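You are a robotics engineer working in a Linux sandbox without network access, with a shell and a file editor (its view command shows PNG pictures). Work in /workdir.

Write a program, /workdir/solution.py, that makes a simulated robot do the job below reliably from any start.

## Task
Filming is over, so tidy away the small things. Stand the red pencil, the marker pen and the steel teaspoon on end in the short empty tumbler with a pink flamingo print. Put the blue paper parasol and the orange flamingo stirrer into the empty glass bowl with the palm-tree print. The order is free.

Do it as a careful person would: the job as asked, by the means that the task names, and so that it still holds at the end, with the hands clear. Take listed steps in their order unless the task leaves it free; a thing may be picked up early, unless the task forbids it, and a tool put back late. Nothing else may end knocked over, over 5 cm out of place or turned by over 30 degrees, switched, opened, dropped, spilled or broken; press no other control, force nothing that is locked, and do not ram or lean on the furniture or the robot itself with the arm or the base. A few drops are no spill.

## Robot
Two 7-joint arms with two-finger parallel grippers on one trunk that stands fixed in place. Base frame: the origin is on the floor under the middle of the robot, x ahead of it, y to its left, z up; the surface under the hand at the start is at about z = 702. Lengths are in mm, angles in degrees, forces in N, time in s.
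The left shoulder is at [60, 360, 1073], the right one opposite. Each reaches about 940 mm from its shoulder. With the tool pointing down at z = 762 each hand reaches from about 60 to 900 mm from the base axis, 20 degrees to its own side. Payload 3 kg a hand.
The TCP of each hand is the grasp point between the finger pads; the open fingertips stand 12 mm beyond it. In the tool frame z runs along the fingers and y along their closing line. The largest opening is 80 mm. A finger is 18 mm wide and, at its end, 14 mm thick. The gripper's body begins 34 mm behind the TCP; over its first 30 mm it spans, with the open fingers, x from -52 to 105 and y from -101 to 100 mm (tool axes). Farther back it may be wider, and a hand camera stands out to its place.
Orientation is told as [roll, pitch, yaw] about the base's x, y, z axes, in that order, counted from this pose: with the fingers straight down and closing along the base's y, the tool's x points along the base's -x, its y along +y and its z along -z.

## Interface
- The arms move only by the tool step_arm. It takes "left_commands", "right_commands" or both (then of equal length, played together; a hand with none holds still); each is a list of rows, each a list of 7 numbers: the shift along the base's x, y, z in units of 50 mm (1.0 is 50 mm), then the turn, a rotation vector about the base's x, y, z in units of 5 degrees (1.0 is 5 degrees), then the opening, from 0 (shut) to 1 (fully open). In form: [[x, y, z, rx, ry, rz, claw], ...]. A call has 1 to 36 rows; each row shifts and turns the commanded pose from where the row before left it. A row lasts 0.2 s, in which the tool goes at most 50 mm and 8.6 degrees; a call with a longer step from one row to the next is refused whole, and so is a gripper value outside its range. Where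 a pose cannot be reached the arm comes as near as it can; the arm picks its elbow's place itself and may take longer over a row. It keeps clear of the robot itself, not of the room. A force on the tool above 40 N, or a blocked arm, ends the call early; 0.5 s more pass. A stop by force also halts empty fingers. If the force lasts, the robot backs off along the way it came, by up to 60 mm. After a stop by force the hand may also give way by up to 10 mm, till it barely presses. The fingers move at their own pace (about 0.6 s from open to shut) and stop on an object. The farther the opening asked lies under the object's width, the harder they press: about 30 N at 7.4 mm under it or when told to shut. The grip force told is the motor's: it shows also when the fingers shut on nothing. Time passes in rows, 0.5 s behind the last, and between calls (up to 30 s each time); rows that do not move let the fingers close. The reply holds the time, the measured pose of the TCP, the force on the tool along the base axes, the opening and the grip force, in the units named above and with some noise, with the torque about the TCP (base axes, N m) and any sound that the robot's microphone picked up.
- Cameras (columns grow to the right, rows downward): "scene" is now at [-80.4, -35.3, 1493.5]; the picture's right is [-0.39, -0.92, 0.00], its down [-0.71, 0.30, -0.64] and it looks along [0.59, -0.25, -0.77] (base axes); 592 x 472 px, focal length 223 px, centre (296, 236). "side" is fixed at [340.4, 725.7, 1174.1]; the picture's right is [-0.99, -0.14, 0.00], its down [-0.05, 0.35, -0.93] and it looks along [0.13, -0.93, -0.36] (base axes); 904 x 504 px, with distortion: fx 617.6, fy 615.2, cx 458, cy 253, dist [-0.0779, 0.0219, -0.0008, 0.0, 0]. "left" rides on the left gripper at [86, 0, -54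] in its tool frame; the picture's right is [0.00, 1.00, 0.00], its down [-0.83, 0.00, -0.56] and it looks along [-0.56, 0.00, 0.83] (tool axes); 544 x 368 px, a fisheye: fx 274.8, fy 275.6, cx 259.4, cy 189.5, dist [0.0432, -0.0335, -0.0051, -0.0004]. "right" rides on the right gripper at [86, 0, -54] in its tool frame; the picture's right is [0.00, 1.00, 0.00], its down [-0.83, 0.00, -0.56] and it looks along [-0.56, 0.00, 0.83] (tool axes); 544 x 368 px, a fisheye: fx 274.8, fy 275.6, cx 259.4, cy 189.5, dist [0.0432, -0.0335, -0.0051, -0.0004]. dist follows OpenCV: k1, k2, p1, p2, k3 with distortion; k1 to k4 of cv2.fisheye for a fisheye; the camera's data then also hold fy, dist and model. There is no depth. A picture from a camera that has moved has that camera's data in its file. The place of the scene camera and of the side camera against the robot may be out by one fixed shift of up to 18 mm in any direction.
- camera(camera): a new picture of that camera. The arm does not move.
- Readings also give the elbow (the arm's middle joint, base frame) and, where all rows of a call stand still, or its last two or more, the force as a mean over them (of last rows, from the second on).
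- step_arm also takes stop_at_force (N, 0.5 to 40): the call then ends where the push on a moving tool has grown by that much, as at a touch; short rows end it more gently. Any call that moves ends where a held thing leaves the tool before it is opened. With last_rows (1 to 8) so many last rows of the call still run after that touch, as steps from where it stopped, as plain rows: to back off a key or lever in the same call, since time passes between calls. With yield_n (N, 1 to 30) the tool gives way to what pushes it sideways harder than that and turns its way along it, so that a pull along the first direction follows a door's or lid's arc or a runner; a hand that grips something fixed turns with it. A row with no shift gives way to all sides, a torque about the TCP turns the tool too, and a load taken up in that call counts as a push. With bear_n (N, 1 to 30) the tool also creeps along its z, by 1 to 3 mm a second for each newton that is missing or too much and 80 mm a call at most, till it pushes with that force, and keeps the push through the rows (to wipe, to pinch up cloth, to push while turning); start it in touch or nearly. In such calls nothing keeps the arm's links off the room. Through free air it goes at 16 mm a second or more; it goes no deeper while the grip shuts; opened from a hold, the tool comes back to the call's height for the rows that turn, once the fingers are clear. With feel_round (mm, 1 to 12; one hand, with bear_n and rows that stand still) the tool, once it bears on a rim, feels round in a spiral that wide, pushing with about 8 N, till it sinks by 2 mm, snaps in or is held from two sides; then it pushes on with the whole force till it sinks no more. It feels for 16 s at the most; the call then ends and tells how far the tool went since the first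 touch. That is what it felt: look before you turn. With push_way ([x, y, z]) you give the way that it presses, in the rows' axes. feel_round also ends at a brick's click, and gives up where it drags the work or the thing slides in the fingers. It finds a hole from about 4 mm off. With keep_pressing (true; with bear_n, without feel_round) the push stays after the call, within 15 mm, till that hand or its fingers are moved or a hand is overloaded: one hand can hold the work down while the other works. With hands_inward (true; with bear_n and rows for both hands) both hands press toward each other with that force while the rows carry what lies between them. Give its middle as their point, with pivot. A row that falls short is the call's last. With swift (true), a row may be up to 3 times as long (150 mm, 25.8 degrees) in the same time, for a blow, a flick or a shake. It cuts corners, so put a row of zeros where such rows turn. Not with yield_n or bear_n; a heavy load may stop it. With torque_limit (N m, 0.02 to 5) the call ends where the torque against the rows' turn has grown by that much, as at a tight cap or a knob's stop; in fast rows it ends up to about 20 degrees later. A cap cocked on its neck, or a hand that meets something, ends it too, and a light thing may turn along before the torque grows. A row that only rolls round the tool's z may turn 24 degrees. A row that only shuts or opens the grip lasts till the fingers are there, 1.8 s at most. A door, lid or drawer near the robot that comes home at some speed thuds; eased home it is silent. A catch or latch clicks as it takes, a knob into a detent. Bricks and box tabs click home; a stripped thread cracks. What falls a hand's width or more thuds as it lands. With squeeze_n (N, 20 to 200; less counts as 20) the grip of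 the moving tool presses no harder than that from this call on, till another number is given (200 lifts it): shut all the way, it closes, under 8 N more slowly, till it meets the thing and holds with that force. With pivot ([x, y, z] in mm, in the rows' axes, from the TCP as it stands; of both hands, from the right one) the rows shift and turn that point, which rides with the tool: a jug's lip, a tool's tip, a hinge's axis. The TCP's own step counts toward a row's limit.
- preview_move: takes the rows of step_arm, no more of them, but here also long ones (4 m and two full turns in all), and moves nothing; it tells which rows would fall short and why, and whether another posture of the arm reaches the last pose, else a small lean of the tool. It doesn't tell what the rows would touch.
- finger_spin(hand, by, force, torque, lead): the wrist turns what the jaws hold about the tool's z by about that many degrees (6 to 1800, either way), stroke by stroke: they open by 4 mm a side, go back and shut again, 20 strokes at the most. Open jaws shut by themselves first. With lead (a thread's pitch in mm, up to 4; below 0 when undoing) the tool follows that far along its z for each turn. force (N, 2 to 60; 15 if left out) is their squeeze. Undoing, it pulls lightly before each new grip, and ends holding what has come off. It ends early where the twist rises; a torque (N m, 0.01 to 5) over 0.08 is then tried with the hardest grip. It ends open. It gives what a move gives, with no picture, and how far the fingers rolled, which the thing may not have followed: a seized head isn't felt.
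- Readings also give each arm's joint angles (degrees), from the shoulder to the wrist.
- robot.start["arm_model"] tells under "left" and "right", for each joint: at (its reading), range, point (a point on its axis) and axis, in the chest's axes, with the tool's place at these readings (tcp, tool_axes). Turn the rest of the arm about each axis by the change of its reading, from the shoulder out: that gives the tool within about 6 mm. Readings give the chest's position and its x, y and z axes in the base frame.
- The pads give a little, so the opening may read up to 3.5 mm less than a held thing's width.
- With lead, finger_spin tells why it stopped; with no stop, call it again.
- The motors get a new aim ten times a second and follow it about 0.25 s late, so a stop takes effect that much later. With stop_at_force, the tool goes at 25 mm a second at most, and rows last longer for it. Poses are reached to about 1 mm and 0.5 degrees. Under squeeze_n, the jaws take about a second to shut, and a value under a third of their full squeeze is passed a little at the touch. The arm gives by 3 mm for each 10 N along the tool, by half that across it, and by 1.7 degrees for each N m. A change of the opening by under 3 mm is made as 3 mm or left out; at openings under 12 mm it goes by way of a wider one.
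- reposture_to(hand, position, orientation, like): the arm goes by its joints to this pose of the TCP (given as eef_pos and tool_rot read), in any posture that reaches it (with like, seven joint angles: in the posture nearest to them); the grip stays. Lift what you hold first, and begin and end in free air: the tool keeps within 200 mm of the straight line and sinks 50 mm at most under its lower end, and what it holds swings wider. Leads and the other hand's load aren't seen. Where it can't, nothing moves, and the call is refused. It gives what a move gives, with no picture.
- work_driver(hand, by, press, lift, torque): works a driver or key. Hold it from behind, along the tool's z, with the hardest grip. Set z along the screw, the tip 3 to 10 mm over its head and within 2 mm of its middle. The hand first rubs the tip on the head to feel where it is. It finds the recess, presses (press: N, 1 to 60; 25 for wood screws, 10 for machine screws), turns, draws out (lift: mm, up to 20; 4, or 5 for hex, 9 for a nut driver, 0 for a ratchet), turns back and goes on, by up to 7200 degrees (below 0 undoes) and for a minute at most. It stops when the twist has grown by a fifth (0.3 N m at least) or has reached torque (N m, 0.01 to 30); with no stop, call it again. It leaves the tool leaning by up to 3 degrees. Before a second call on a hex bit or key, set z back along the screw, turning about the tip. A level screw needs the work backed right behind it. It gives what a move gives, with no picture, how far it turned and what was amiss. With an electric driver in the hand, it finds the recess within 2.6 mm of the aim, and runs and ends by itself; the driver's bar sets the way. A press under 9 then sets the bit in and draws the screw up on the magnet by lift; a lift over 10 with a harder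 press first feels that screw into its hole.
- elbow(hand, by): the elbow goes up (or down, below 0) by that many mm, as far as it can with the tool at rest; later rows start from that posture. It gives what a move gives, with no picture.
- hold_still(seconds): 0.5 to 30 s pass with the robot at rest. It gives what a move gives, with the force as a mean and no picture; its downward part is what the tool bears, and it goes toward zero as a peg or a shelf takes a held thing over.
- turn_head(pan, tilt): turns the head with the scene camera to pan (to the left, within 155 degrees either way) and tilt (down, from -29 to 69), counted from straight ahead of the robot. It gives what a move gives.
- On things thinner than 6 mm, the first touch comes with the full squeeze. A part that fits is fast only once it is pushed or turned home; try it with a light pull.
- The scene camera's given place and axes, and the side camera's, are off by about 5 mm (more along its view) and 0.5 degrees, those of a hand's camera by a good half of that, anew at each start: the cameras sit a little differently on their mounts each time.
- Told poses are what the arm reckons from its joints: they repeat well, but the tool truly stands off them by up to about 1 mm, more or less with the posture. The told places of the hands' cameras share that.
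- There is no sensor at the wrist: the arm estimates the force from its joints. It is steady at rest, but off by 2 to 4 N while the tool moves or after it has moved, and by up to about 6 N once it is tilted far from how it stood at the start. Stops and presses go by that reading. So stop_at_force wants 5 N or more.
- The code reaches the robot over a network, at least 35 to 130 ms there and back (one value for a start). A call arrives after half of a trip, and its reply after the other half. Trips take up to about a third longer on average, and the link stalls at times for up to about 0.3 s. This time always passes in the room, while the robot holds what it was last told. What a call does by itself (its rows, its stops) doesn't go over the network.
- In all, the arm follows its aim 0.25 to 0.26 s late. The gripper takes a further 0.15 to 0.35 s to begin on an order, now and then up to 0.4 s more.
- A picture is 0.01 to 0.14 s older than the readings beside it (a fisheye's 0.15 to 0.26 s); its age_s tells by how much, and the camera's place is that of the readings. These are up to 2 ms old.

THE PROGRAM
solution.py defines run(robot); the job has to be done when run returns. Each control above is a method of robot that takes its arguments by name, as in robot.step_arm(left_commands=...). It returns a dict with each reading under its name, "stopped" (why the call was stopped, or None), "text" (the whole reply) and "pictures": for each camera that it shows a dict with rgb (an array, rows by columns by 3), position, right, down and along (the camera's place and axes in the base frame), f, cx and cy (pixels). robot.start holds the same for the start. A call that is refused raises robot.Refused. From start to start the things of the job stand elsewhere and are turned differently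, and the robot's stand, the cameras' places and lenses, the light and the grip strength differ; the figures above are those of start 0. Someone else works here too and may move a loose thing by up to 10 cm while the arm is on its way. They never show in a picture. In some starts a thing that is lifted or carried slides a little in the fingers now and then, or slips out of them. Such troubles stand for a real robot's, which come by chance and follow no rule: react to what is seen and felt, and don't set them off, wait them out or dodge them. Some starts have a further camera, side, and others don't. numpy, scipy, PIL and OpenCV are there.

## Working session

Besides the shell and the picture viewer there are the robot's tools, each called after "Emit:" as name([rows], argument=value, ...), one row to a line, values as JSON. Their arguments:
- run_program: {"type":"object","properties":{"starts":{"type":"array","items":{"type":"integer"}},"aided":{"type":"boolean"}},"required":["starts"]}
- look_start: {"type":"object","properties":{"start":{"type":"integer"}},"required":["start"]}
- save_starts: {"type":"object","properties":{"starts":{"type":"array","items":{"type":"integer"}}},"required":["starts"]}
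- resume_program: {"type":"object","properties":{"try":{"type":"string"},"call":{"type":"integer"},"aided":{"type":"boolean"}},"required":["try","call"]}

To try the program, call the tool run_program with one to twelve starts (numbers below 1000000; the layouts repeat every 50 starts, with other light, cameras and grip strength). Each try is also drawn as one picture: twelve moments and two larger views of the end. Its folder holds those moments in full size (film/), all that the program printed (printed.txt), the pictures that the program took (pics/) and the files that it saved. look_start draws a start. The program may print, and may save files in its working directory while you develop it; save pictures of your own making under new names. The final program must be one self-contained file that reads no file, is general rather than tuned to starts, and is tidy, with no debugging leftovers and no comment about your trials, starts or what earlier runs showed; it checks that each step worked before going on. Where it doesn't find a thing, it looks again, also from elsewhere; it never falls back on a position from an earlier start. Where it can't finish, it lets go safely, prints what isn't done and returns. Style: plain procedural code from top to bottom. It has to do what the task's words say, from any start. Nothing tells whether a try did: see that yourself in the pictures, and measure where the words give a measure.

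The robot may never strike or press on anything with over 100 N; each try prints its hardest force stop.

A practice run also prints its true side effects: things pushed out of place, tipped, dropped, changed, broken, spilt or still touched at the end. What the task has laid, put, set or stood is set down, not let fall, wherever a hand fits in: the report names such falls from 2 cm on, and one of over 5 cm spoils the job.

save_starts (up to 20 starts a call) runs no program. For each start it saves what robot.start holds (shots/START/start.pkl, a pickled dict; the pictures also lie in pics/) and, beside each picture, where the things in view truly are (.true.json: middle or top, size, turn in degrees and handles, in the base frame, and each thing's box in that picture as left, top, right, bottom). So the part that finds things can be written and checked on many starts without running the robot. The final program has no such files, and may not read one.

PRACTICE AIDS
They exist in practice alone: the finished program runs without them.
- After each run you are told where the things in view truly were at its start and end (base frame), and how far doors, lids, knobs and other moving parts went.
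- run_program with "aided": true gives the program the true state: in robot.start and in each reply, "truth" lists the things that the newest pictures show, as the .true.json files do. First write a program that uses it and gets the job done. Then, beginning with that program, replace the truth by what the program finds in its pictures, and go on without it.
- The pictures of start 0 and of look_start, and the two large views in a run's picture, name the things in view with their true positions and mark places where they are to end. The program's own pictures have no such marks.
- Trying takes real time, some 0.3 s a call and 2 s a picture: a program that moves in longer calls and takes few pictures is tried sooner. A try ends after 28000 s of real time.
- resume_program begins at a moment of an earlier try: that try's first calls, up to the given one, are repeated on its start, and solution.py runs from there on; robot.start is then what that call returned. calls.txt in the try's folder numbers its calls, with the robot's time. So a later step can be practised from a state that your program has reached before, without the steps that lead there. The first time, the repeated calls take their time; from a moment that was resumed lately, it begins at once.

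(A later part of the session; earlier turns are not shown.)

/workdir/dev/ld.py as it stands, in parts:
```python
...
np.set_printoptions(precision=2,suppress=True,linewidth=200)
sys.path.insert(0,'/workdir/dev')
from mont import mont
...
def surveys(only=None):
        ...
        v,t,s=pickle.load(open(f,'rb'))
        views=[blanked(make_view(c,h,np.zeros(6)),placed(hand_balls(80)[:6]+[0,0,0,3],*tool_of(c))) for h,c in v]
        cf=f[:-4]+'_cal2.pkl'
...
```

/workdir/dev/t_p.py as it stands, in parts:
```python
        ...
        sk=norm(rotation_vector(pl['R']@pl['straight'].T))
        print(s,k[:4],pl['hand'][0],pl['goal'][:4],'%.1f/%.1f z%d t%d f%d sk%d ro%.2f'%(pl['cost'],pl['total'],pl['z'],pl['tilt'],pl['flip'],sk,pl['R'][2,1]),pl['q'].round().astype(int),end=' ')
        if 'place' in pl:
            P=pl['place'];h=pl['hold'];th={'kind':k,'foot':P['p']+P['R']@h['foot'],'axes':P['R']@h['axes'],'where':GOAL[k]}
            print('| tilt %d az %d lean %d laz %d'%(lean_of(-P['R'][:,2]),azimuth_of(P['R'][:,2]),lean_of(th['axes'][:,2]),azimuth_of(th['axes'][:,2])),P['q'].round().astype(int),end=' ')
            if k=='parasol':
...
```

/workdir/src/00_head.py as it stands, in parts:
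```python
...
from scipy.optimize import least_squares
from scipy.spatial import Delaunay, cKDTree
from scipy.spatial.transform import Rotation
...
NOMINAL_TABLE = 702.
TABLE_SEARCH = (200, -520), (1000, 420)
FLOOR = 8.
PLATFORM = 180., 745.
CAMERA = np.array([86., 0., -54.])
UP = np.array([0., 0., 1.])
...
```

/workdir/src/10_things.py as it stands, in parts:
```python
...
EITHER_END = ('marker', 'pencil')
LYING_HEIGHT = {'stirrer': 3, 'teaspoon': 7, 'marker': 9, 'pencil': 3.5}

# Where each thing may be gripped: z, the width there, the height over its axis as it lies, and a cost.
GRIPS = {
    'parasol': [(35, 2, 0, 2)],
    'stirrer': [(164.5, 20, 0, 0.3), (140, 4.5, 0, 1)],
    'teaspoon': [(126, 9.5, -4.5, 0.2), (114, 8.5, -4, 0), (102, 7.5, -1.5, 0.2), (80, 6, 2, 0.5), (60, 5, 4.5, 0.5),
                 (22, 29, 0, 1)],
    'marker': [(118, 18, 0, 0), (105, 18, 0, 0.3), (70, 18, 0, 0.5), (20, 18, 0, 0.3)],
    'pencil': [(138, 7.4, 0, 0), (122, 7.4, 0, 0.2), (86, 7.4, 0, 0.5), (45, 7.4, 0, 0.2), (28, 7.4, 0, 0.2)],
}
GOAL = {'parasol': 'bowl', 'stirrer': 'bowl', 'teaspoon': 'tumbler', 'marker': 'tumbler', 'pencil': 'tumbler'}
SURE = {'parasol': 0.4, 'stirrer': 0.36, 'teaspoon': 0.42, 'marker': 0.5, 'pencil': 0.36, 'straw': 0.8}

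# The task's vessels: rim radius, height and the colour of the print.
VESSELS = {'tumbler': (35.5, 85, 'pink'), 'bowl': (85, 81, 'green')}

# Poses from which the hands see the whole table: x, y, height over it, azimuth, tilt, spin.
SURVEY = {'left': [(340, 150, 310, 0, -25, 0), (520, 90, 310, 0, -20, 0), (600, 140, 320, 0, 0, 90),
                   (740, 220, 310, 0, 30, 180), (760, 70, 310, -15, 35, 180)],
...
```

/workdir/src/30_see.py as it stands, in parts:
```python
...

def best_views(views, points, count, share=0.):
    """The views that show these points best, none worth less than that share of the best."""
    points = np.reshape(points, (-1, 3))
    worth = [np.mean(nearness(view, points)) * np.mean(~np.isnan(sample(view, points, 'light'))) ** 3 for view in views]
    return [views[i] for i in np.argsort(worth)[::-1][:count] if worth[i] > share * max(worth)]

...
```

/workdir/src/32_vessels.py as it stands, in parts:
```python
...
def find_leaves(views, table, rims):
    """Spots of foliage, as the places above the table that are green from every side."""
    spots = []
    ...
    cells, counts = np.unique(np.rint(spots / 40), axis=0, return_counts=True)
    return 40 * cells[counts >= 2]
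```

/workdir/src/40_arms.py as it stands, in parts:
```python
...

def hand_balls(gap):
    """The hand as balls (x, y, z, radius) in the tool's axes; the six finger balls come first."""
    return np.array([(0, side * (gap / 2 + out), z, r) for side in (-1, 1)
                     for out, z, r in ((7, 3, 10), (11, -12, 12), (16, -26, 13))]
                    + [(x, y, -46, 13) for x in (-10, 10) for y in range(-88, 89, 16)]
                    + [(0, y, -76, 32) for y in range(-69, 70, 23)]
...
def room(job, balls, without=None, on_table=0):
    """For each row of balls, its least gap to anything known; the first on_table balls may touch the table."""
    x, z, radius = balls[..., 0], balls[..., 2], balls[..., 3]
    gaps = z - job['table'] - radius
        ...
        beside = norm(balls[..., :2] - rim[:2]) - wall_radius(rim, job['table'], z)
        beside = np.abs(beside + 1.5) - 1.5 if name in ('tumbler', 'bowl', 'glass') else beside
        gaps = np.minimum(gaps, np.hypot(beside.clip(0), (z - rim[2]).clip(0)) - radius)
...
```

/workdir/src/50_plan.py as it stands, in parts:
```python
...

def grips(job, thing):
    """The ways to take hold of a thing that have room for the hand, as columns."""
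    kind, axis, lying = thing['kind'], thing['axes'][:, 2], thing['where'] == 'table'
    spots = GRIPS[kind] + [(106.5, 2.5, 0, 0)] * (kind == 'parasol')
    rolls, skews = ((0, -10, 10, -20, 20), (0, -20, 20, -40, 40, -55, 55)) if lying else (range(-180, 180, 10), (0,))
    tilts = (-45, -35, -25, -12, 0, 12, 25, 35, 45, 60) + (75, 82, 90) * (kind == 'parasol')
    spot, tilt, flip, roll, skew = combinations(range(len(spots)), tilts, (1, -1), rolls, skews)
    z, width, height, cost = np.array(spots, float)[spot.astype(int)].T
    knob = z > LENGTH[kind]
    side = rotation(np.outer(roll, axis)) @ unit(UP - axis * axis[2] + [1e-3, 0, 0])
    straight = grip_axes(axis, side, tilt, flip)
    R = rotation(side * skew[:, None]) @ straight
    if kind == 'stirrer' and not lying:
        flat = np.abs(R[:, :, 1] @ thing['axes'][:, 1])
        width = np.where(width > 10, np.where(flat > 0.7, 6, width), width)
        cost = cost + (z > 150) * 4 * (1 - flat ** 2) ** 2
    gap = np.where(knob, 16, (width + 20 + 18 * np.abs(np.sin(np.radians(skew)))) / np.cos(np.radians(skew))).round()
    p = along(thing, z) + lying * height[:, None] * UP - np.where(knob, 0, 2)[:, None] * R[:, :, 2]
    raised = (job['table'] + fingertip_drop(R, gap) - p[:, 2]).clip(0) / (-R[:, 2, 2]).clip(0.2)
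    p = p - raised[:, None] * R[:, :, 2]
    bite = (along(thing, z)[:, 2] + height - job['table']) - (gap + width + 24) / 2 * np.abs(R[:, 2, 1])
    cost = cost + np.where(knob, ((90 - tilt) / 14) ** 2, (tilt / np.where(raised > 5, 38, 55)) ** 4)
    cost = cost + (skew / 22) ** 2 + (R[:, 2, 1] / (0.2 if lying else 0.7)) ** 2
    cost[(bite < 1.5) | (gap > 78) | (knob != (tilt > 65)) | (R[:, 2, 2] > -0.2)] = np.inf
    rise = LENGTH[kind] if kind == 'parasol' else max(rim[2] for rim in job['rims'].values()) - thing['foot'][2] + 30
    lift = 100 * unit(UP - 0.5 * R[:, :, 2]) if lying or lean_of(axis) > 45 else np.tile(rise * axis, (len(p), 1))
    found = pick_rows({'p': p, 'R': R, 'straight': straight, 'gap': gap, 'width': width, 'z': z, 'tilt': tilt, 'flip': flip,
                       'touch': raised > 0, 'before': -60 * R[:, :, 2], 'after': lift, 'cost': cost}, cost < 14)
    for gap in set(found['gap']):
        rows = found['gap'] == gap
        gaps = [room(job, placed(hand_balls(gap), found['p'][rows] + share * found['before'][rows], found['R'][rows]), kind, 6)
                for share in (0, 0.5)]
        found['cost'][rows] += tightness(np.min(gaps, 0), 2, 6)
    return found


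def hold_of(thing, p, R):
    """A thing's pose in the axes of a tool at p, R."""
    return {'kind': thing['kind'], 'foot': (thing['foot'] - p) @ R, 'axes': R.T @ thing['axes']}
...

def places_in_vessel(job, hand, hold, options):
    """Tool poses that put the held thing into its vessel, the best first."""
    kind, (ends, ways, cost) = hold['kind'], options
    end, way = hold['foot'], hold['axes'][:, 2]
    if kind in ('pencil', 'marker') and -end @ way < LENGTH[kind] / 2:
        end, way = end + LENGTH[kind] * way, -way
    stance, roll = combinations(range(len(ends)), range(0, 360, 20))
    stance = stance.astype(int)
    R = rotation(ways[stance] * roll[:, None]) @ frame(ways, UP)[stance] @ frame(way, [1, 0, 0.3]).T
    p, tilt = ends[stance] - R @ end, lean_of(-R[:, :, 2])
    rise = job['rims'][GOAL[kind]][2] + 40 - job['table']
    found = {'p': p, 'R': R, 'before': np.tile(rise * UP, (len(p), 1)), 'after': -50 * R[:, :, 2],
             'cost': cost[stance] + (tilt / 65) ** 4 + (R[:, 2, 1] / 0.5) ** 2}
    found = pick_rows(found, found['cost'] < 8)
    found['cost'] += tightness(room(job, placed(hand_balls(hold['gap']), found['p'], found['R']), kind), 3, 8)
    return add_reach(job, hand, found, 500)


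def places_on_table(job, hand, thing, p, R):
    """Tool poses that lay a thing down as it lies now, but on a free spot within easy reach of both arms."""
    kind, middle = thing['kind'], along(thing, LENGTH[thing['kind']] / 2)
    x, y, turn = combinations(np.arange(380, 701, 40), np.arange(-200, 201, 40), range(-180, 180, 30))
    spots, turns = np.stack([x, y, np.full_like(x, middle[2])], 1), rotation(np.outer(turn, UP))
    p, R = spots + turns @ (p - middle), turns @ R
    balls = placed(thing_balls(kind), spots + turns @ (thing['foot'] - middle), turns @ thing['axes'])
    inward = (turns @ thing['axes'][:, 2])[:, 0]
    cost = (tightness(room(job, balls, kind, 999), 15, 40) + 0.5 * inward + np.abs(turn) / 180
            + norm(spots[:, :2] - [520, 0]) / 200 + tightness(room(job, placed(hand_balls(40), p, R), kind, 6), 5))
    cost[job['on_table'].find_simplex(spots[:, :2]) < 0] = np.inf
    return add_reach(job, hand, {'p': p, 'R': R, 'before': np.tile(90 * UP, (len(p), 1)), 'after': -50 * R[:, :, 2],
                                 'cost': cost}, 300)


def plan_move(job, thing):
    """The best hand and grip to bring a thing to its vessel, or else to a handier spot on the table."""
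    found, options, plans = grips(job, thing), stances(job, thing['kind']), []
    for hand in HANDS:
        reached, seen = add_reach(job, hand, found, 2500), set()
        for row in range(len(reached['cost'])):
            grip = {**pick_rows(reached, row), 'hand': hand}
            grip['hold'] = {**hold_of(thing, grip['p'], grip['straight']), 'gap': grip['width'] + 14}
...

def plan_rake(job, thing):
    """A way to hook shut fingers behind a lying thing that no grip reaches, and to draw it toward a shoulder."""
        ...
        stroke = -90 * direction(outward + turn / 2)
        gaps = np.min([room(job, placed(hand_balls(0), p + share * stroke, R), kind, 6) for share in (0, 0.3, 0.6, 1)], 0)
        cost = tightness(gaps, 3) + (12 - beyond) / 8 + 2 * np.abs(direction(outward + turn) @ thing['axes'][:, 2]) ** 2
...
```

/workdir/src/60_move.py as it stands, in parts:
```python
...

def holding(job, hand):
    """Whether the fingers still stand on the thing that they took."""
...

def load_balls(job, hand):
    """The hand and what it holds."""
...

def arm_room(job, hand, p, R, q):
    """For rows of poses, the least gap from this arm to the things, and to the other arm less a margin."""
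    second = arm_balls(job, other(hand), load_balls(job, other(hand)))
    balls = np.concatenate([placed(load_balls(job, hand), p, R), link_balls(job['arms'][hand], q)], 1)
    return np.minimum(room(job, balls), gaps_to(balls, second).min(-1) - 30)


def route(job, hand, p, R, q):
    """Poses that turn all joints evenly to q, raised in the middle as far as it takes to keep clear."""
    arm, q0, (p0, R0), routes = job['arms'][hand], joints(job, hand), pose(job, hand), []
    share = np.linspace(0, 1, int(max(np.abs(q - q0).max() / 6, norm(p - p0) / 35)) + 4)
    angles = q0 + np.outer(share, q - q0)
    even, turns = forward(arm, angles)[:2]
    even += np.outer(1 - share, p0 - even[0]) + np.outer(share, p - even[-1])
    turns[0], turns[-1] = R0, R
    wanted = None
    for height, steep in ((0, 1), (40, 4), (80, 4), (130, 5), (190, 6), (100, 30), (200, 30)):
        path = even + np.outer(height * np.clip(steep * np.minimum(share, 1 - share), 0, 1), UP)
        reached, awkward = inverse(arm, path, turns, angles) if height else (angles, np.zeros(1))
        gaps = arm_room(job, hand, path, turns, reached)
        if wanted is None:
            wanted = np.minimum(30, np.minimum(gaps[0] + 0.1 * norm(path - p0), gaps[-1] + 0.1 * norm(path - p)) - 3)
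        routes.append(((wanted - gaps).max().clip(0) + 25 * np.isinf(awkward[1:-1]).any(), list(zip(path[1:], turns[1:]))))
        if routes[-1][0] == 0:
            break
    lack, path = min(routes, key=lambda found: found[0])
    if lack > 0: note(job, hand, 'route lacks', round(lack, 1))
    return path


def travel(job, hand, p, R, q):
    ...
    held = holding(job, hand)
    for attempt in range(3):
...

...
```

View /workdir/view/b.png

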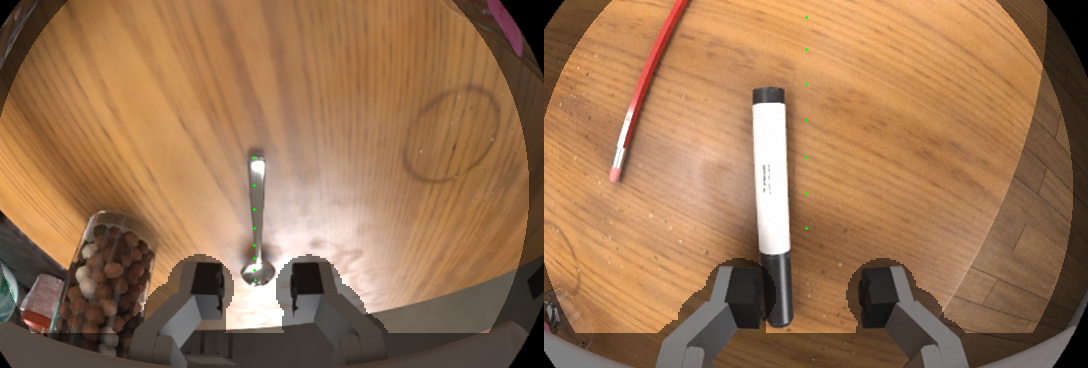

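```bash
cd /workdir && python3 - <<'EOF'
import sys;sys.path.insert(0,'/workdir/dev')
from ed import *
f='src/10_things.py'
cut(f,"# Where each thing may be gripped","# The task's vessels","""# Where each thing may be gripped: z, the width there, the height over its axis as it lies,
# and the costs of that grip while the thing lies and while it stands.
GRIPS = {
    'parasol': [(106.5, 2.5, 0, 0, 0), (35, 2, 0, 2, 2)],
    'stirrer': [(177, 20, 0, np.inf, 0), (164.5, 20, 0, 1, 1.5), (140, 4.5, 0, 0.5, 1), (80, 4.5, 0, 0.5, 1)],
    'teaspoon': [(114, 8.5, -4, 3, 0), (100, 7.5, -1.5, 1, 0), (90, 7, 0, 0, 0), (75, 6, 2.5, 0.3, 0),
                 (60, 5, 4.5, 0.5, 0), (22, 29, 0, 1, 1)],
    'marker': [(118, 18, 0, 0, 0), (105, 18, 0, 0.3, 0), (70, 18, 0, 0.5, 0), (20, 18, 0, 0.3, 0)],
    'pencil': [(138, 7.4, 0, 0, 0), (122, 7.4, 0, 0.2, 0), (86, 7.4, 0, 0.5, 0), (45, 7.4, 0, 0.2, 0),
               (28, 7.4, 0, 0.2, 0)],
}
GOAL = {'parasol': 'bowl', 'stirrer': 'bowl', 'teaspoon': 'tumbler', 'marker': 'tumbler', 'pencil': 'tumbler'}

""")
sub(f,"LYING_HEIGHT = {","LYING_HEIGHT = {'parasol': 18, ")
sub('src/00_head.py',"CAMERA =","UNSURVEYED = -620., 330.\nFINGER_BALLS = 14\nCAMERA =")
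sub('src/00_head.py',"TABLE_SEARCH = (200, -520), (1000, 420)","TABLE_SEARCH = np.array([[200., -520.], [1000., 420.]])")
sub('src/00_head.py',"from scipy.spatial import Delaunay, cKDTree","from scipy.spatial import cKDTree")
f='src/40_arms.py'
cut(f,"def hand_balls","                    + [(x, y, -46","""def hand_balls(gap):
    \"\"\"The hand as balls (x, y, z, radius) in the tool's axes; the fingers' balls come first.\"\"\"
    finger = [(0, 7, 3, 10), (0, 11, -12, 12), (0, 16, -26, 13)] + [(x, y, 9.5, 3) for x in (-7, 7) for y in (2, 12)]
    return np.array([(x, side * (gap / 2 + y), z, radius) for side in (-1, 1) for x, y, z, radius in finger]
""")
cut(f,"    x, z, radius = balls","    for name, rim","""    x, y, z, radius = np.moveaxis(balls, -1, 0)
    gaps = z - job['table'] - radius
    gaps[..., :on_table] = 100
    for beside, top in ((x - PLATFORM[0], PLATFORM[1]), (y - UNSURVEYED[0], job['table'] + UNSURVEYED[1])):
        gaps = np.minimum(gaps, np.hypot(beside.clip(0), (z - top).clip(0)) - radius)
""")
f='src/50_plan.py'
cut(f,"def grips","def hold_of",'''def grips(job, thing):
    """The ways to take hold of a thing that have room for the hand, as columns."""
    kind, axis, lying = thing['kind'], thing['axes'][:, 2], thing['where'] == 'table'
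    spot, tilt, flip, roll, skew = combinations(
        range(len(GRIPS[kind])), (-45, -35, -25, -12, 0, 12, 25, 35, 45, 60, 75, 82, 90), (1, -1),
        range(-20, 21, 10) if lying else range(-180, 180, 10), (0, -20, 20, -40, 40, -55, 55) if lying else (0,))
    z, width, height, cost = np.array(GRIPS[kind], float)[spot.astype(int)].T[[0, 1, 2, 3 if lying else 4]]
    knob = z > LENGTH[kind]
    side = rotation(np.outer(roll, axis)) @ unit(UP - axis * axis[2] + [1e-3, 0, 0])
    straight = grip_axes(axis, side, tilt, flip)
    R, askew = rotation(side * skew[:, None]) @ straight, np.radians(np.abs(skew))
    gap = np.where(knob, 16, (width + 20 + 18 * np.sin(askew)) / np.cos(askew)).round()
    middle = along(thing, z) + lying * height[:, None] * UP
    p = middle - np.where(knob, 0, 2)[:, None] * R[:, :, 2]
    raised = (job['table'] + fingertip_drop(R, gap) - p[:, 2]).clip(0) / (-R[:, 2, 2]).clip(0.2)
    bite = middle[:, 2] - job['table'] - (gap + width + 24) / 2 * np.abs(R[:, 2, 1])
    cost = (cost + np.where(knob, ((90 - tilt) / 14) ** 2, (tilt / np.where(raised > 5, 38, 55)) ** 4)
            + (skew / 22) ** 2 + (R[:, 2, 1] / (0.2 if lying else 0.7)) ** 2)
    if kind == 'stirrer' and not lying:
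        cost = cost + (width > 10) * 4 * (1 - (R[:, :, 1] @ thing['axes'][:, 1]) ** 2) ** 2
    cost[(bite < 1.5) | (gap > 78) | (knob != (tilt > 65)) | (R[:, 2, 2] > -0.2)] = np.inf
    if thing['where'] in ('glass', 'tumbler'):
        end, way = lower_end(kind, thing['foot'][None], thing['axes'][None])
        lift = np.tile(way * (job['rims'][thing['where']][2] - end[0, 2] + 30), (len(p), 1))
    else:
        lift = 100 * unit(UP - 0.5 * R[:, :, 2])
    found = pick_rows({'p': p - raised[:, None] * R[:, :, 2], 'R': R, 'straight': straight, 'gap': gap, 'width': width,
                       'z': z, 'tilt': tilt, 'flip': flip, 'touch': raised > 0, 'before': -60 * R[:, :, 2],
                       'after': lift, 'cost': cost}, cost < 14)
    for gap in set(found['gap']):
        rows = pick_rows(found, found['gap'] == gap)
        gaps = [room(job, placed(hand_balls(gap * opening), rows['p'] + back * rows['before'], rows['R']), kind, FINGER_BALLS)
                for opening, back in ((1, 0.5), (1, 0), (0.6, 0), (0.2, 0))]
        found['cost'][found['gap'] == gap] += tightness(np.min(gaps, 0), 2 if lying else 5, 6)
    return found


''')
cut(f,"def places_in_vessel","def plan_rake",'''def places_in_vessel(job, hand, hold, options):
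    """Tool poses that put the held thing into its vessel, the best first."""
    kind, (ends, ways, cost) = hold['kind'], options
    end, way = hold['foot'], hold['axes'][:, 2]
    if kind in EITHER_END and -end @ way < LENGTH[kind] / 2:
        end, way = end + LENGTH[kind] * way, -way
    stance, roll, hang = combinations(range(len(ends)), range(0, 360, 20), (0, 6, 12) if -end @ way < 110 else (0,))
    stance = stance.astype(int)
    R = rotation(ways[stance] * roll[:, None]) @ frame(ways, UP)[stance] @ frame(way, [1, 0, 0.3]).T
    rise = job['rims'][GOAL[kind]][2] + 40 - job['table']
    found = {'p': ends[stance] + np.outer(hang, UP) - R @ end, 'R': R, 'before': np.outer(rise - hang, UP),
             'after': -50 * R[:, :, 2],
             'cost': cost[stance] + hang / 15 + (lean_of(-R[:, :, 2]) / 65) ** 4 + (R[:, 2, 1] / 0.5) ** 2}
    found = pick_rows(found, found['cost'] < 8)
    found['cost'] += tightness(room(job, placed(hand_balls(hold['gap']), found['p'], found['R']), kind), 3, 8)
    return add_reach(job, hand, found, 700)


def places_on_table(job, hand, hold):
    """Tool poses that lay the held thing on a free spot within easy reach of both arms, the best first."""
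    kind = hold['kind']
    x, y, azimuth = combinations(np.arange(380, 701, 40), np.arange(-200, 201, 40), range(0, 360, 30))
    ways = direction(azimuth, 70 if kind == 'parasol' else 90)
    R = frame(ways, -UP) @ frame(hold['axes'][:, 2], [0.01, 0, 1]).T
    middles = np.c_[x, y, np.full_like(x, job['table'] + LYING_HEIGHT[kind])]
    p = middles - R @ along(hold, LENGTH[kind] / 2)
    p[:, 2] = np.maximum(p[:, 2], job['table'] + fingertip_drop(R, hold['gap']))
    cost = (tightness(room(job, placed(held_balls(hold), p, R), kind, 999), 15, 40) + 0.5 * ways[:, 0]
            + tightness(room(job, placed(hand_balls(40), p, R), kind, FINGER_BALLS), 5) + np.hypot(x - 520, y) / 200)
    cost[np.any((middles[:, :2] < job['corners'][0] + 90) | (middles[:, :2] > job['corners'][1] - 90), 1)] = np.inf
    return add_reach(job, hand, {'p': p, 'R': R, 'before': np.tile(90 * UP, (len(p), 1)), 'after': -50 * R[:, :, 2],
                                 'cost': cost}, 400)


def plan_move(job, thing):
    """The best hand and grip to bring a thing to its vessel, or else to a handier spot on the table."""
    kind, plans = thing['kind'], []
    found, options = grips(job, thing), stances(job, kind)
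    for hand in HANDS:
        reached, tried = add_reach(job, hand, found, 2500), set()
        for row in range(len(reached['cost'])):
            grip = {**pick_rows(reached, row), 'hand': hand}
            grip['hold'] = {**hold_of(thing, grip['p'], grip['straight']), 'gap': grip['width'] + 14}
            if row == 0:
                plans.append({**grip, 'goal': 'table', 'total': grip['cost'] + 7 + 4 * job['shifts'][kind]})
            family = grip['z'], grip['tilt'], grip['flip']
            hanging = max(grip['z'], LENGTH[kind] - grip['z']) if kind in EITHER_END else grip['z']
            if family in tried or hanging < 88 or len(tried) >= 12 or grip['cost'] > min(p['total'] for p in plans) - 1:
                continue
            tried.add(family)
            places = places_in_vessel(job, hand, grip['hold'], options)
            if len(places['cost']):
                plans.append({**grip, 'goal': GOAL[kind], 'total': grip['cost'] + places['cost'][0]})
    return min(plans, key=lambda plan: plan['total'], default=None)


''')
sub(f,"R), kind, 6) for share","R), kind, FINGER_BALLS) for share")
f='src/60_move.py'
cut(f,"def holding","def load_balls",'''def release(job, hand, where):
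    """Notes that the held thing has left the hand, and where it is to be looked for."""
    hold, (p, R) = job['hold'][hand], pose(job, hand)
    job['things'][hold['kind']] = {'kind': hold['kind'], 'where': where, 'foot': p + R @ hold['foot'],
                                   'axes': R @ hold['axes'], 'seen': False}
    job['hold'][hand] = None


def holding(job, hand):
    """Whether the fingers still stand on the thing that they took."""
    hold, (p, R) = job['hold'][hand], pose(job, hand)
    if hold and job['now'][hand + '_finger_gap'] < 0.6:
        ends = p + along(hold, np.array([0, LENGTH[hold['kind']]])) @ R.T
        note(job, 'LOST', hold['kind'], p.round())
        release(job, hand, vessel_at(job, ends[ends[:, 2].argmin()]))
    return job['hold'][hand] is not None


''')
cut(f,"def arm_room","def go_to",'''def arm_room(job, hand, p, R, q):
    """For rows of poses, the least gap from this arm to the things, and to the other arm less a margin."""
    second = arm_balls(job, other(hand), load_balls(job, other(hand)))
    if job['hold'][other(hand)]:
        second = np.vstack([second, second - [0, 0, 60, 0], second - [0, 0, 125, 0]])
    balls = np.concatenate([placed(load_balls(job, hand), p, R), link_balls(job['arms'][hand], q)], 1)
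    return np.minimum(room(job, balls), gaps_to(balls, second).min(-1) - 30)


def route(job, hand, p, R, q):
    """Poses that turn all joints evenly to q, raised in the middle as far as it takes; and how much room they lack."""
    arm, q0, (p0, R0), routes = job['arms'][hand], joints(job, hand), pose(job, hand), []
    share = np.linspace(0, 1, int(max(np.abs(q - q0).max() / 6, norm(p - p0) / 35)) + 4)
    angles = q0 + np.outer(share, q - q0)
    even, turns = forward(arm, angles)[:2]
    even += np.outer(1 - share, p0 - even[0]) + np.outer(share, p - even[-1])
    turns[0], turns[-1] = R0, R
    gaps = arm_room(job, hand, even, turns, angles)
    wanted = np.minimum(30, np.minimum(gaps[0] + 0.1 * norm(even - p0), gaps[-1] + 0.1 * norm(even - p)) - 3)
    for height, steep in ((0, 1), (40, 4), (80, 4), (130, 5), (190, 6), (100, 30), (200, 30)):
        path = even + np.outer(height * np.clip(steep * np.minimum(share, 1 - share), 0, 1), UP)
        reached, awkward = inverse(arm, path, turns, angles) if height else (angles, np.zeros(1))
        lack = (wanted - arm_room(job, hand, path, turns, reached)).max().clip(0) + 18 * np.isinf(awkward[1:-1]).any()
        routes.append((list(zip(path[1:], turns[1:])), lack))
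        if lack == 0:
            break
    return min(routes, key=lambda found: found[1])


def travel(job, hand, p, R, q):
    """Goes through free air to a pose, and tries again from where it is if it falls short; a slip ends it."""
    held = holding(job, hand)
    for _ in range(3):
        path, lack = route(job, hand, p, R, q)
        note(job, hand, 'route lacks', round(lack, 1)) if lack > 8 else None
        arrived = lack < 22 and follow(job, hand, path, 28 if held else 42, rest=2)
        if holding(job, hand) != held:
            return False
        if arrived:
            return True
        shift(job, hand, 40 * UP)
    return False


''')
sub(f,"[:6] + [0, 0, 0, 3]","[:FINGER_BALLS] + [0, 0, 0, 3]")
cut(f,"    found = add_reach(job, hand, {'p': p, 'R': R, 'cost': cost}, 700)","def nearer_hand",'''    cost[placed(hand_balls(job['gap'][hand]), p, R)[..., 2].min(1) < job['table'] + 130] = np.inf
    found = add_reach(job, hand, {'p': p, 'R': R, 'cost': cost}, 700)
    if len(found['cost']):
        found['cost'] += (np.abs(found['q'] - joints(job, hand)).max(1) / 120
                          + tightness(arm_room(job, hand, found['p'], found['R'], found['q']), 25, 15))
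        for _ in range(8):
            best = pick_rows(found, found['cost'].argmin())
            if np.isfinite(best['cost']) and route(job, hand, best['p'], best['R'], best['q'])[1] < 5:
                note(job, 'look', hand, 'cost %.1f' % best['cost']) if best['cost'] > 11 else None
                travel(job, hand, best['p'], best['R'], best['q'])
                break
            found['cost'][np.abs(found['q'] - best['q']).max(1) < 35] += 20
    return photograph(job, hand)


''')
open('/workdir/src/70_know.py','w').write('''# ---------------------------------------------------------------- keeping track of the things

def survey(job):
    """Pictures of the whole table from both hands."""
    views = []
    for hand in HANDS:
        park(job, other(hand))
        job['gap'][hand] = 80
        for x, y, height, azimuth, tilt, spin in SURVEY[hand]:
            go_to(job, hand, [x, y, job['table'] + height], tool_pose(azimuth, tilt, spin))
            views.append(photograph(job, hand))
    return views


def map_vessels(job, views):
    """Finds all vessels and foliage, and among the vessels the two that the task names."""
    table = job['table']
    found = find_rims(views, *(TABLE_SEARCH + [[50, -40], [-20, -40]]), table + np.arange(66, 125, 4), np.arange(28, 120, 2.))
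    rims = [rim for score, rim in found if score > 0.22]
    job['leaves'], job['rims'], job['things'] = find_leaves(views, table, rims), dict(enumerate(rims)), {}
    for name, (radius, height, colour) in VESSELS.items():
        fits = {}
        for key, rim in job['rims'].items():
            if abs(rim[3] - radius) < 6 and abs(rim[2] - table - height) < 10:
                printed, filled = print_and_filling(views, rim, table, colour)
                fits[key] = ramp(printed, 0.003, 0.012) - filled
        if fits and max(fits.values()) > 0.45:
            job['rims'][name] = np.r_[job['rims'].pop(max(fits, key=fits.get))[:2], table + height, radius]


def track_vessel(job, name, views):
    """Follows a vessel, and what is in it, to where the views show it; gives how far that is, or None if they don't."""
    rim = job['rims'][name]
    found = find_rims(best_views(views, rim[:3], 4), rim[:2] - 125, rim[:2] + 125, [rim[2]], [0.988 * rim[3] - 0.5])
    found = [(score - norm(new[:2] - rim[:2]) / 2000, new) for score, new in found[:4]
             if not any(overlap(new, rest) for key, rest in job['rims'].items() if key != name)]
    score, new = max(found, key=lambda pair: pair[0], default=(0, rim))
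    moved = np.r_[new[:2] - rim[:2], 0]
    note(job, 'track', name, round(score, 2), moved.round(1)[:2]) if score < 0.2 or norm(moved) > 5 else None
    if score < (0.14 if norm(moved) < 8 else 0.2):
        return None
    rim[:2] = new[:2]
    for thing in job['things'].values():
        if thing['where'] == name:
            thing['foot'] = thing['foot'] + moved
    return norm(moved)


def vessel_at(job, point):
    for name in OPEN_VESSELS:
        rim = job['rims'].get(name)
        if rim is not None and norm(point[:2] - rim[:2]) < rim[3] and point[2] < rim[2] + 10:
            return name
    return 'table'


def known_balls(job):
    """The things that have been seen and the tumbler's rim, all of which could be taken for steel."""
    balls = [placed(thing_balls(kind) + [0, 0, 0, 1], thing['foot'], thing['axes'])
             for kind, thing in job['things'].items() if thing['seen']]
    if 'tumbler' in job['rims']:
        rim = job['rims']['tumbler']
        balls.append(np.c_[rim[:3] + (rim[3] - 1) * direction(np.arange(0, 360, 3)), np.full(120, 1.5)])
    return np.vstack(balls + [np.zeros((1, 4))])


def recognise(job, kind, views, low, high, expected, least):
    """Finds a thing in a stretch of the table, lying or in a vessel, and keeps its pose; None if it isn't seen."""
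    table, low, high = job['table'], np.maximum(low, job['area'][0]), np.minimum(high, job['area'][1])
    job['things'].pop(kind, None)
    if np.any(high - low < 10):
        return None
    if kind == 'teaspoon':
        views = [blanked(view, known_balls(job)) for view in views]
    if kind == 'parasol':
        fits = [find_parasol(views, table, low, high)]
        expected = fits[0]['where'] = vessel_at(job, along(fits[0], 20))
    else:
        fits = [find_leaning(kind, name, views, table, rim) for name, rim in job['rims'].items()
                if (name == expected or name in VESSELS) and np.all((rim[:2] > low - 30) & (rim[:2] < high + 30))]
        if kind in GOAL:
            taken = list(job['rims'].values()) + job['ruled_out'][kind]
            fits.append(find_lying(kind, views, table, low, high, taken))
    for fit in fits:
        fit.update(seen=True, merit=fit['score'] + 0.35 * (fit['where'] == expected != 'table' or kind == 'parasol'))
    best = max(fits, key=lambda fit: fit['merit'], default=None)
    note(job, 'rec', kind, *['%.3s %.2f' % (f['where'], f['score']) for f in fits], *([along(best, LENGTH[kind] / 2).round(), best['axes'][:, 2].round(2)] if best else []))
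    if best and best['merit'] > least:
        job['things'][kind] = best
    return job['things'].get(kind)


def map_glass(job, views):
    """Finds the tall glass that the parasol stands in, and the straw that is to stay there."""
    spot = along(job['things']['parasol'], 40)
    rims = find_rims(best_views(views, spot, 5), spot - 45, spot + 45, spot[2] + np.arange(10, 65, 2), np.arange(26, 42, 2.))
    job['rims']['glass'] = rims[0][1] + [0, 0, 1, 1] if rims else np.r_[spot[:2], spot[2] + 40, 40]
    job['things']['parasol']['where'] = 'glass'
    note(job, 'glass', job['rims']['glass'].round(1))
    recognise(job, 'straw', views, spot[:2] - 40, spot[:2] + 40, 'glass', 0.9)


def take_stock(job, views):
    """Finds the vessels, and every thing whose place isn't known."""
    if any(name not in job['rims'] or track_vessel(job, name, views) is None for name in VESSELS):
        map_vessels(job, views)
    for kind in sorted(GOAL, key=lambda kind: kind == 'teaspoon'):
        if kind not in job['things']:
            expected = GOAL[kind] if kind in job['put_in'] else 'glass' if kind == 'stirrer' else 'table'
            thing = recognise(job, kind, views, *job['area'], expected, 0.5 if expected == 'table' else 0.6)
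            if kind == 'parasol' and thing and 'glass' not in job['rims'] and thing['foot'][2] > job['table'] + 30:
                map_glass(job, views)


def look_for(job, kind):
    """Takes a close look where a thing is thought to be, then farther round; gives the thing as it is seen, or None."""
    thing = job['things'][kind]
    where, spot = thing['where'], along(thing, LENGTH[kind] / 2)
    points = along(thing, LENGTH[kind] * np.linspace(0.7 if where == 'glass' else 0, 1, 5))
    if where == 'table' and not thing['seen']:
        points = np.array([[*spot[:2], job['table']]])
    hand, views, found = nearer_hand(spot), [], None
    park(job, other(hand))
    if where == 'table':
        del job['things'][kind]
    for count, reach in ((2 if where == 'table' else 3, 125), (4, 125), (6, 250)):
        while len(views) < count:
            views.append(look_at(job, hand, points, views))
        for name in OPEN_VESSELS:
            if name == where or name in VESSELS and norm(job['rims'][name][:2] - spot[:2]) < 150:
                track_vessel(job, name, views)
        if found := recognise(job, kind, views, spot[:2] - reach, spot[:2] + reach, where, 0.64):
            break
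    if not found and where == 'table' and thing['seen']:
        job['ruled_out'][kind].append(np.r_[spot, 50])
    if found and found['where'] != 'table':
        look_at_neighbours(job, found, views)
    return found


def look_at_neighbours(job, thing, views):
    """Updates the other things in a thing's vessel, which it may have nudged."""
    spot = job['rims'][thing['where']][:2]
    for kind in ('straw', 'parasol', 'marker', 'pencil', 'teaspoon'):
        known = job['things'].get(kind)
        if known and known is not thing and known['where'] == thing['where']:
            job['things'][kind] = recognise(job, kind, views, spot - 110, spot + 110, known['where'], 0.68) or known


def still_there(job, hand, thing):
    """Whether the hand's camera, from where it is, shows the thing in the place that is known for it."""
    views, feet, axes = [photograph(job, hand)], thing['foot'][None], thing['axes'][None]
    fits = [fit_pose(thing['kind'], where, views, feet, axes, [(1.5, 1.5, 0), (0, 0, 1)], 1)
            for where in (thing['where'], 'hand')]
    best = max(fits, key=lambda fit: fit['score'])
    note(job, 'pregrip', round(best['score'], 2), (along(best, 70) - along(thing, 70)).round(1)) if best['score'] < 0.7 or norm(best['foot'] - thing['foot']) > 5 else None
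    return best['score'] > (0.55 if thing['where'] == 'table' else 0.3) and norm(best['foot'] - thing['foot']) < 9


def check_hold(job, hand, views):
    """Measures whether the thing has swung or slid in the fingers, and keeps its new pose if the views leave no doubt."""
    hold, (p, R) = job['hold'][hand], pose(job, hand)
    kind, way = hold['kind'], hold['axes'][:, 2]
    swing, slide = combinations(np.arange(-60, 61, 1.5), range(-30, 31, 3))
    turns = rotation(np.outer(swing, [0, 1, 0]))
    feet, axes = turns @ hold['foot'] + slide[:, None] * (turns @ way), turns @ hold['axes']

    def allowed(feet, axes):
        feet, ways = (feet - p) @ R, axes[:, :, 2] @ R
        off_pads = norm(np.cross(feet, ways)) - norm(np.cross(hold['foot'], way)) - 4
        strayed = np.maximum(norm(feet - hold['foot']), norm(feet - hold['foot'] + LENGTH[kind] * (ways - way)))
        return -0.02 * off_pads.clip(0) - 0.5 * np.abs(ways[:, 1]) - 0.008 * (strayed - 3).clip(0, 15)

    fit = fit_pose(kind, 'hand', views, p + feet @ R.T, R @ axes, [(2, 2, 2), (2, 2, 2)], len(views), allowed)
    note(job, 'hold', kind, '%.2f' % fit['score'], (along(hold_of(fit, p, R), np.array([0, LENGTH[kind]])) - along(hold, np.array([0, LENGTH[kind]]))).round().astype(int).tolist(), 'gap', job['now'][hand + '_finger_gap'])
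    if fit['score'] > 0.3:
        hold.update(hold_of(fit, p, R))
''')
open('/workdir/src/80_job.py','w').write('''# ---------------------------------------------------------------- picking up and putting down

def lower(job, hand, p, R, slack):
    """Feels its way to a pose; gives how far short of it something stopped the tool."""
    short = norm(pose(job, hand)[0] - p)
    for _ in range(3):
        before = short
        follow(job, hand, [(p, R)], 3 if short < 25 else 5, stop_at_force=6)
        short = norm(pose(job, hand)[0] - p)
        if short <= slack or before - short < 4:
            break
    return short


def stand_before(job, hand, target):
    """Goes to the pose from which a grip or a place is approached."""
    p, R = target['p'] + target['before'], target['R']
    return travel(job, hand, p, R, inverse(job['arms'][hand], p[None], R[None], target['q'])[0][0])


def pick_up(job, thing, plan):
    """Grips a thing and lifts it; tells whether it is in the hand."""
    hand, kind, p, R = plan['hand'], thing['kind'], plan['p'], plan['R']
    job['gap'][hand] = plan['gap']
    if not stand_before(job, hand, plan):
        return False
    if not still_there(job, hand, thing) and job['doubts'][kind] < 3:
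        job['doubts'][kind] += 1
        return False
    follow(job, hand, [(p + 0.3 * plan['before'], R)], 14)
    slack = 3 + 4 * plan['touch']
    if lower(job, hand, p - 3 * UP * plan['touch'], R, slack) <= slack:
        width = set_gap(job, hand, 0)
        note(job, 'grip', kind, width, 'for', plan['width'], (pose(job, hand)[0] - p).round(1))
        if 0.6 < width < plan['width'] + 5:
            job['hold'][hand] = {**plan['hold'], 'gap': width + 14}
            del job['things'][kind]
            for share, pace in ((0.15, 6), (0.85, 16)):
                if holding(job, hand):
                    shift(job, hand, share * plan['after'], pace)
            return holding(job, hand)
        set_gap(job, hand, plan['gap'])
    note(job, 'NO GRIP', (pose(job, hand)[0] - p).round(1))
    follow(job, hand, [(p + plan['before'], R)], 14)
    return False


def let_go(job, hand, place, where):
    """Opens the fingers a little, draws them back and lifts the hand away."""
    if holding(job, hand):
        release(job, hand, where)
    set_gap(job, hand, max(14, job['now'][hand + '_finger_gap'] + 12))
    p, R = pose(job, hand)
    follow(job, hand, [(p + place['after'], R), (p + place['after'] + 60 * UP, R)], 14)


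def watch_hold(job, hand):
    """Looks with the other hand at the held thing and the vessel under it; tells whether the vessel is seen."""
    hold, (p, R), views = job['hold'][hand], pose(job, hand), []
    name = GOAL[hold['kind']]
    points = np.vstack([p + along(hold, np.linspace(0, LENGTH[hold['kind']], 7)) @ R.T,
                        job['rims'][name][:3] - np.outer([0, 20, 40], UP)])
    for _ in range(3):
        views.append(look_at(job, other(hand), points[np.argsort(points[:, 2])], views, R[:, 1]))
        if track_vessel(job, name, views[-1:]) is not None:
            check_hold(job, hand, [views[-1], photograph(job, hand)])
            return True
    return False


def set_down_inside(job, hand, place):
    """Lowers the held thing into its vessel and lets go; lifts it again if it is blocked or the vessel has gone."""
    kind = job['hold'][hand]['kind']
    shift(job, hand, -22 * UP, 12)
    short = lower(job, hand, place['p'], place['R'], 15)
    note(job, 'lowered, short', round(short, 1))
    if not holding(job, hand) or short < 18 and (track_vessel(job, GOAL[kind], [photograph(job, other(hand))]) or 0) < 12:
        let_go(job, hand, place, GOAL[kind])
        job['put_in'].add(kind)
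    else:
        follow(job, hand, [(place['p'] + place['before'], place['R'])], 10)


def put_in_vessel(job, hand):
    """Holds the thing over its vessel till a look shows that nothing has changed much, then sets it down inside."""
    hold, checked, descents = job['hold'][hand], None, 0
    for _ in range(7):
        places = places_in_vessel(job, hand, hold, stances(job, hold['kind']))
        if not len(places['cost']):
            return
        change = np.abs(places['q'] - checked['q']).max(1) if checked else np.full(len(places['cost']), 99)
        best = np.argmin(places['cost'] + (change / 8).clip(0, 3))
        place = pick_rows(places, best)
        note(job, 'place', hold['kind'], 'cost %.1f tilt %d az %d change %d' % (place['cost'], lean_of(-place['R'][:, 2]), azimuth_of(place['R'][:, 2]), change[best])) if change[best] > 8 else None
        if change[best] >= 12:
            park(job, other(hand))
        if not stand_before(job, hand, place):
            return
        if change[best] < 12:
            set_down_inside(job, hand, place)
            descents += 1
        if not holding(job, hand) or descents == 3 or not watch_hold(job, hand):
            return
        checked = place


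def put_on_table(job, hand):
    """Lays the held thing on a free spot of the table."""
    park(job, other(hand))
    job['shifts'][job['hold'][hand]['kind']] += 1
    places = places_on_table(job, hand, job['hold'][hand])
    for row in range(0, min(len(places['cost']), 40), 10):
        place = pick_rows(places, row)
        if holding(job, hand) and stand_before(job, hand, place):
            shift(job, hand, -50 * UP, 16)
            lower(job, hand, place['p'], place['R'], 5)
            let_go(job, hand, place, 'table')


def rake(job, thing, plan):
    """Draws a thing nearer with shut fingers."""
    hand, p, R = plan['hand'], plan['p'], plan['R']
    job['gap'][hand] = 0
    if stand_before(job, hand, plan) and shift(job, hand, -35 * UP, 14):
        if lower(job, hand, p - 2 * UP, R, 8) < 16:
            shift(job, hand, plan['after'] + 0.7 * UP, 6)
            thing.update(foot=thing['foot'] + plan['after'] / 2, seen=False)
        shift(job, hand, 90 * UP)


def move_once(job, thing):
    """One attempt to bring a thing to its vessel, or nearer to it."""
    plan = plan_move(job, thing) or thing['where'] == 'table' and plan_rake(job, thing)
    note(job, 'PLAN', thing['kind'], *([plan['hand'], plan['goal']] + ['%s %.3g' % (k, plan[k]) for k in ('cost', 'total', 'z', 'tilt', 'flip', 'gap') if k in plan] if plan else ['NONE']))
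    if not plan:
        return
    hand = plan['hand']
    park(job, other(hand))
    if plan['goal'] == 'nearer':
        rake(job, thing, plan)
    elif pick_up(job, thing, plan):
        if plan['goal'] != 'table':
            put_in_vessel(job, hand)
        if holding(job, hand):
            put_on_table(job, hand)


# ---------------------------------------------------------------- the job

def is_done(job, kind):
    thing = job['things'].get(kind)
    return bool(thing) and thing['seen'] and thing['where'] == GOAL[kind]


def put_away(job, kind):
    """Looks and moves in turn, till a look shows the thing in its vessel or doesn't show it at all."""
    for moves_left in range(7, -1, -1):
        if kind not in job['things'] or not look_for(job, kind) or is_done(job, kind) or not moves_left:
            return
        move_once(job, job['things'][kind])


def tidy(job):
    first = [photograph(job, hand) for hand in HANDS]
    views = survey(job)
    job['mount'], job['table'], job['corners'] = calibrate(views + first)
    job['area'] = np.clip(job['corners'] + [[-120, -120], [120, 60]], *TABLE_SEARCH)
    for rounds_left in range(3, -1, -1):
        take_stock(job, views)
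        for kind in GOAL:
            if all(name in job['rims'] for name in VESSELS) and not any(job['hold'].values()) and not is_done(job, kind):
                put_away(job, kind)
        if all(is_done(job, kind) for kind in GOAL) or any(job['hold'].values()) or not rounds_left:
            return
        views = survey(job)


def clear_hands(job):
    """Sets down whatever is still held, and takes both hands out of the way."""
    for hand in HANDS:
        if holding(job, hand):
            put_on_table(job, hand)
    for hand in HANDS:
        park(job, hand)


def run(robot):
    warnings.simplefilter('ignore')
    job = {'robot': robot, 'now': robot.start, 'arms': {hand: arm_model(robot.start, hand) for hand in HANDS},
           'gap': dict.fromkeys(HANDS, 80), 'hold': dict.fromkeys(HANDS), 'mount': dict.fromkeys(HANDS, np.zeros(6)),
           'table': NOMINAL_TABLE, 'rims': {}, 'things': {}, 'leaves': [], 'put_in': set(),
           'shifts': dict.fromkeys(GOAL, 0), 'doubts': dict.fromkeys(GOAL, 0), 'ruled_out': {kind: [] for kind in GOAL}}
    try:
        tidy(job)
    except robot.Refused as refusal:
        print('The robot refused a call:', refusal)
    clear_hands(job)
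    left = [f'the {kind} is not seen in the {GOAL[kind]}' for kind in GOAL if not is_done(job, kind)]
    print('Not done: ' + ', '.join(left) if left else 'All put away.')
''')
sub('src/10_things.py',"\n# Poses from which","OPEN_VESSELS = ('tumbler', 'bowl', 'glass')\n\n# Poses from which")
sub('src/40_arms.py',"name in ('tumbler', 'bowl', 'glass')","name in OPEN_VESSELS")
sub('src/32_vessels.py',"    return 40 * cells[counts >= 2]","    return np.c_[40 * cells, np.full(len(cells), 28.)][counts >= 2]")
sub('src/32_vessels.py','"""Spots of foliage, as the places','"""Foliage as balls, at the places')
sub('src/30_see.py',"def best_views(views, points, count, share=0.):\n    \"\"\"The views that show these points best, none worth less than that share of the best.\"\"\"","def best_views(views, points, count):\n    \"\"\"The views that show these points best.\"\"\"")
sub('src/30_see.py',"[:count] if worth[i] > share * max(worth)]","[:count] if worth[i] > 0] or views[:1]")
sub('dev/ld.py',"hand_balls(80)[:6]","hand_balls(80)[:14]")
sub('dev/t_p.py',"        if 'place' in pl:\n            P=pl['place']","        if pl['goal']!='table':\n            P=pick_rows(places_in_vessel(job,pl['hand'],pl['hold'],stances(job,k)),0)")
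sub('dev/t_p.py',"print('| tilt %d az %d lean %d laz %d'%(","print('| hang %d tilt %d az %d lean %d laz %d'%(125-P['before'][2]-4*(GOAL[k]=='bowl'),")
sub('dev/t_p.py',",pl['q'].round().astype(int),end",",end")
sub('dev/t_p.py',",P['q'].round().astype(int),end",",end")
sub('src/90_debug.py',"'pick_up', 'confirm',","'pick_up', 'still_there',")
EOF
python3 dev/build.py; python3 dev/t_p.py 0 1 2 3 4 5 6 > /tmp/p1.txt & python3 dev/t_p.py 7 8 9 10 14 21 26 > /tmp/p2.txt; wait; cat /tmp/p1.txt /tmp/p2.txt | grep -v para
```

```text
1419 lines
0 stir l bowl 4.5/5.8 z177 t35 f1 sk0 ro-0.13 | hang 0 tilt 0 az 128 lean 54 laz 150 1s
0 teas r tumb 2.6/6.4 z90 t12 f-1 sk19 ro-0.16 | hang 12 tilt 56 az -89 lean 21 laz -90 13s
0 mark r tumb 1.3/7.2 z20 t-12 f1 sk0 ro-0.00 | hang 0 tilt 68 az -66 lean 170 laz 135 9s
0 penc l tumb 1.2/5.1 z122 t25 f1 sk0 ro-0.00 | hang 0 tilt 67 az -105 lean 10 laz 149 6s
1 stir l bowl 4.1/5.2 z177 t35 f-1 sk0 ro0.13 | hang 0 tilt 0 az -136 lean 54 laz 90 1s
1 teas l tumb 2.2/4.3 z100 t25 f1 sk0 ro0.00 | hang 12 tilt 43 az -120 lean 22 laz -120 19s
1 mark l tumb 1.4/5.9 z20 t-25 f-1 sk0 ro-0.00 | hang 0 tilt 68 az -100 lean 175 laz -119 10s
1 penc r tumb 0.8/5.7 z28 t-12 f1 sk0 ro0.00 | hang 0 tilt 61 az 105 lean 158 laz -120 7s
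2 stir l bowl 4.0/4.9 z177 t25 f1 sk0 ro-0.13 | hang 0 tilt 9 az 165 lean 54 laz 165 1s
2 teas l tumb 1.7/5.1 z100 t12 f-1 sk0 ro-0.00 | hang 12 tilt 56 az 60 lean 21 laz 59 16s
2 mark l tumb 1.2/7.5 z20 t-12 f1 sk0 ro-0.00 | hang 0 tilt 68 az 36 lean 170 laz -165 9s
2 penc r tumb 0.5/6.5 z138 t12 f-1 sk0 ro-0.00 | hang 0 tilt 75 az -34 lean 21 laz -120 7s
3 stir l bowl 4.0/4.9 z177 t25 f1 sk0 ro-0.13 | hang 0 tilt 9 az 150 lean 54 laz 150 1s
3 teaspoon NONE
3 mark r tumb 1.6/2.8 z118 t25 f1 sk0 ro0.17 | hang 0 tilt 48 az 89 lean 15 laz 90 11s
3 penc r tumb 0.7/3.9 z28 t-12 f1 sk0 ro0.00 | hang 0 tilt 61 az -29 lean 158 laz 104 9s
4 stir l bowl 4.0/5.2 z177 t35 f1 sk0 ro-0.13 | hang 0 tilt 0 az 160 lean 54 laz 180 1s
4 teas l tumb 4.4/8.4 z90 t12 f-1 sk19 ro-0.16 | hang 12 tilt 56 az 45 lean 21 laz 45 6s
4 mark l tumb 1.2/7.5 z20 t-12 f1 sk0 ro-0.00 | hang 0 tilt 68 az 21 lean 170 laz 180 8s
4 penc r tumb 0.5/4.7 z138 t12 f-1 sk0 ro-0.00 | hang 0 tilt 61 az 149 lean 21 laz -164 7s
7 stir l bowl 3.6/4.5 z177 t35 f1 sk0 ro-0.09 | hang 0 tilt 0 az -168 lean 54 laz 180 1s
7 teas r tumb 2.3/4.6 z100 t25 f1 sk0 ro0.00 | hang 12 tilt 43 az 105 lean 21 laz 105 17s
7 mark r tumb 4.1/8.2 z20 t-35 f-1 sk20 ro0.16 | hang 0 tilt 45 az 98 lean 169 laz -104 5s
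7 penc l tumb 1.4/4.0 z28 t-25 f-1 sk0 ro-0.00 | hang 0 tilt 49 az -125 lean 158 laz 105 7sTraceback (most recent call last):
  File "/workdir/dev/t_p.py", line 21, in <module>
    job=truth_job(s)
  File "/workdir/dev/t_p.py", line 9, in truth_job
    sh=T['big palm-print bowl']['centre'][1]+206;S=np.array([0,sh,0.])
       ~^^^^^^^^^^^^^^^^^^^^^^^
KeyError: 'big palm-print bowl'
Traceback (most recent call last):
  File "/workdir/dev/t_p.py", line 21, in <module>
    job=truth_job(s)
  File "/workdir/dev/t_p.py", line 9, in truth_job
    sh=T['big palm-print bowl']['centre'][1]+206;S=np.array([0,sh,0.])
       ~^^^^^^^^^^^^^^^^^^^^^^^
KeyError: 'big palm-print bowl'
```

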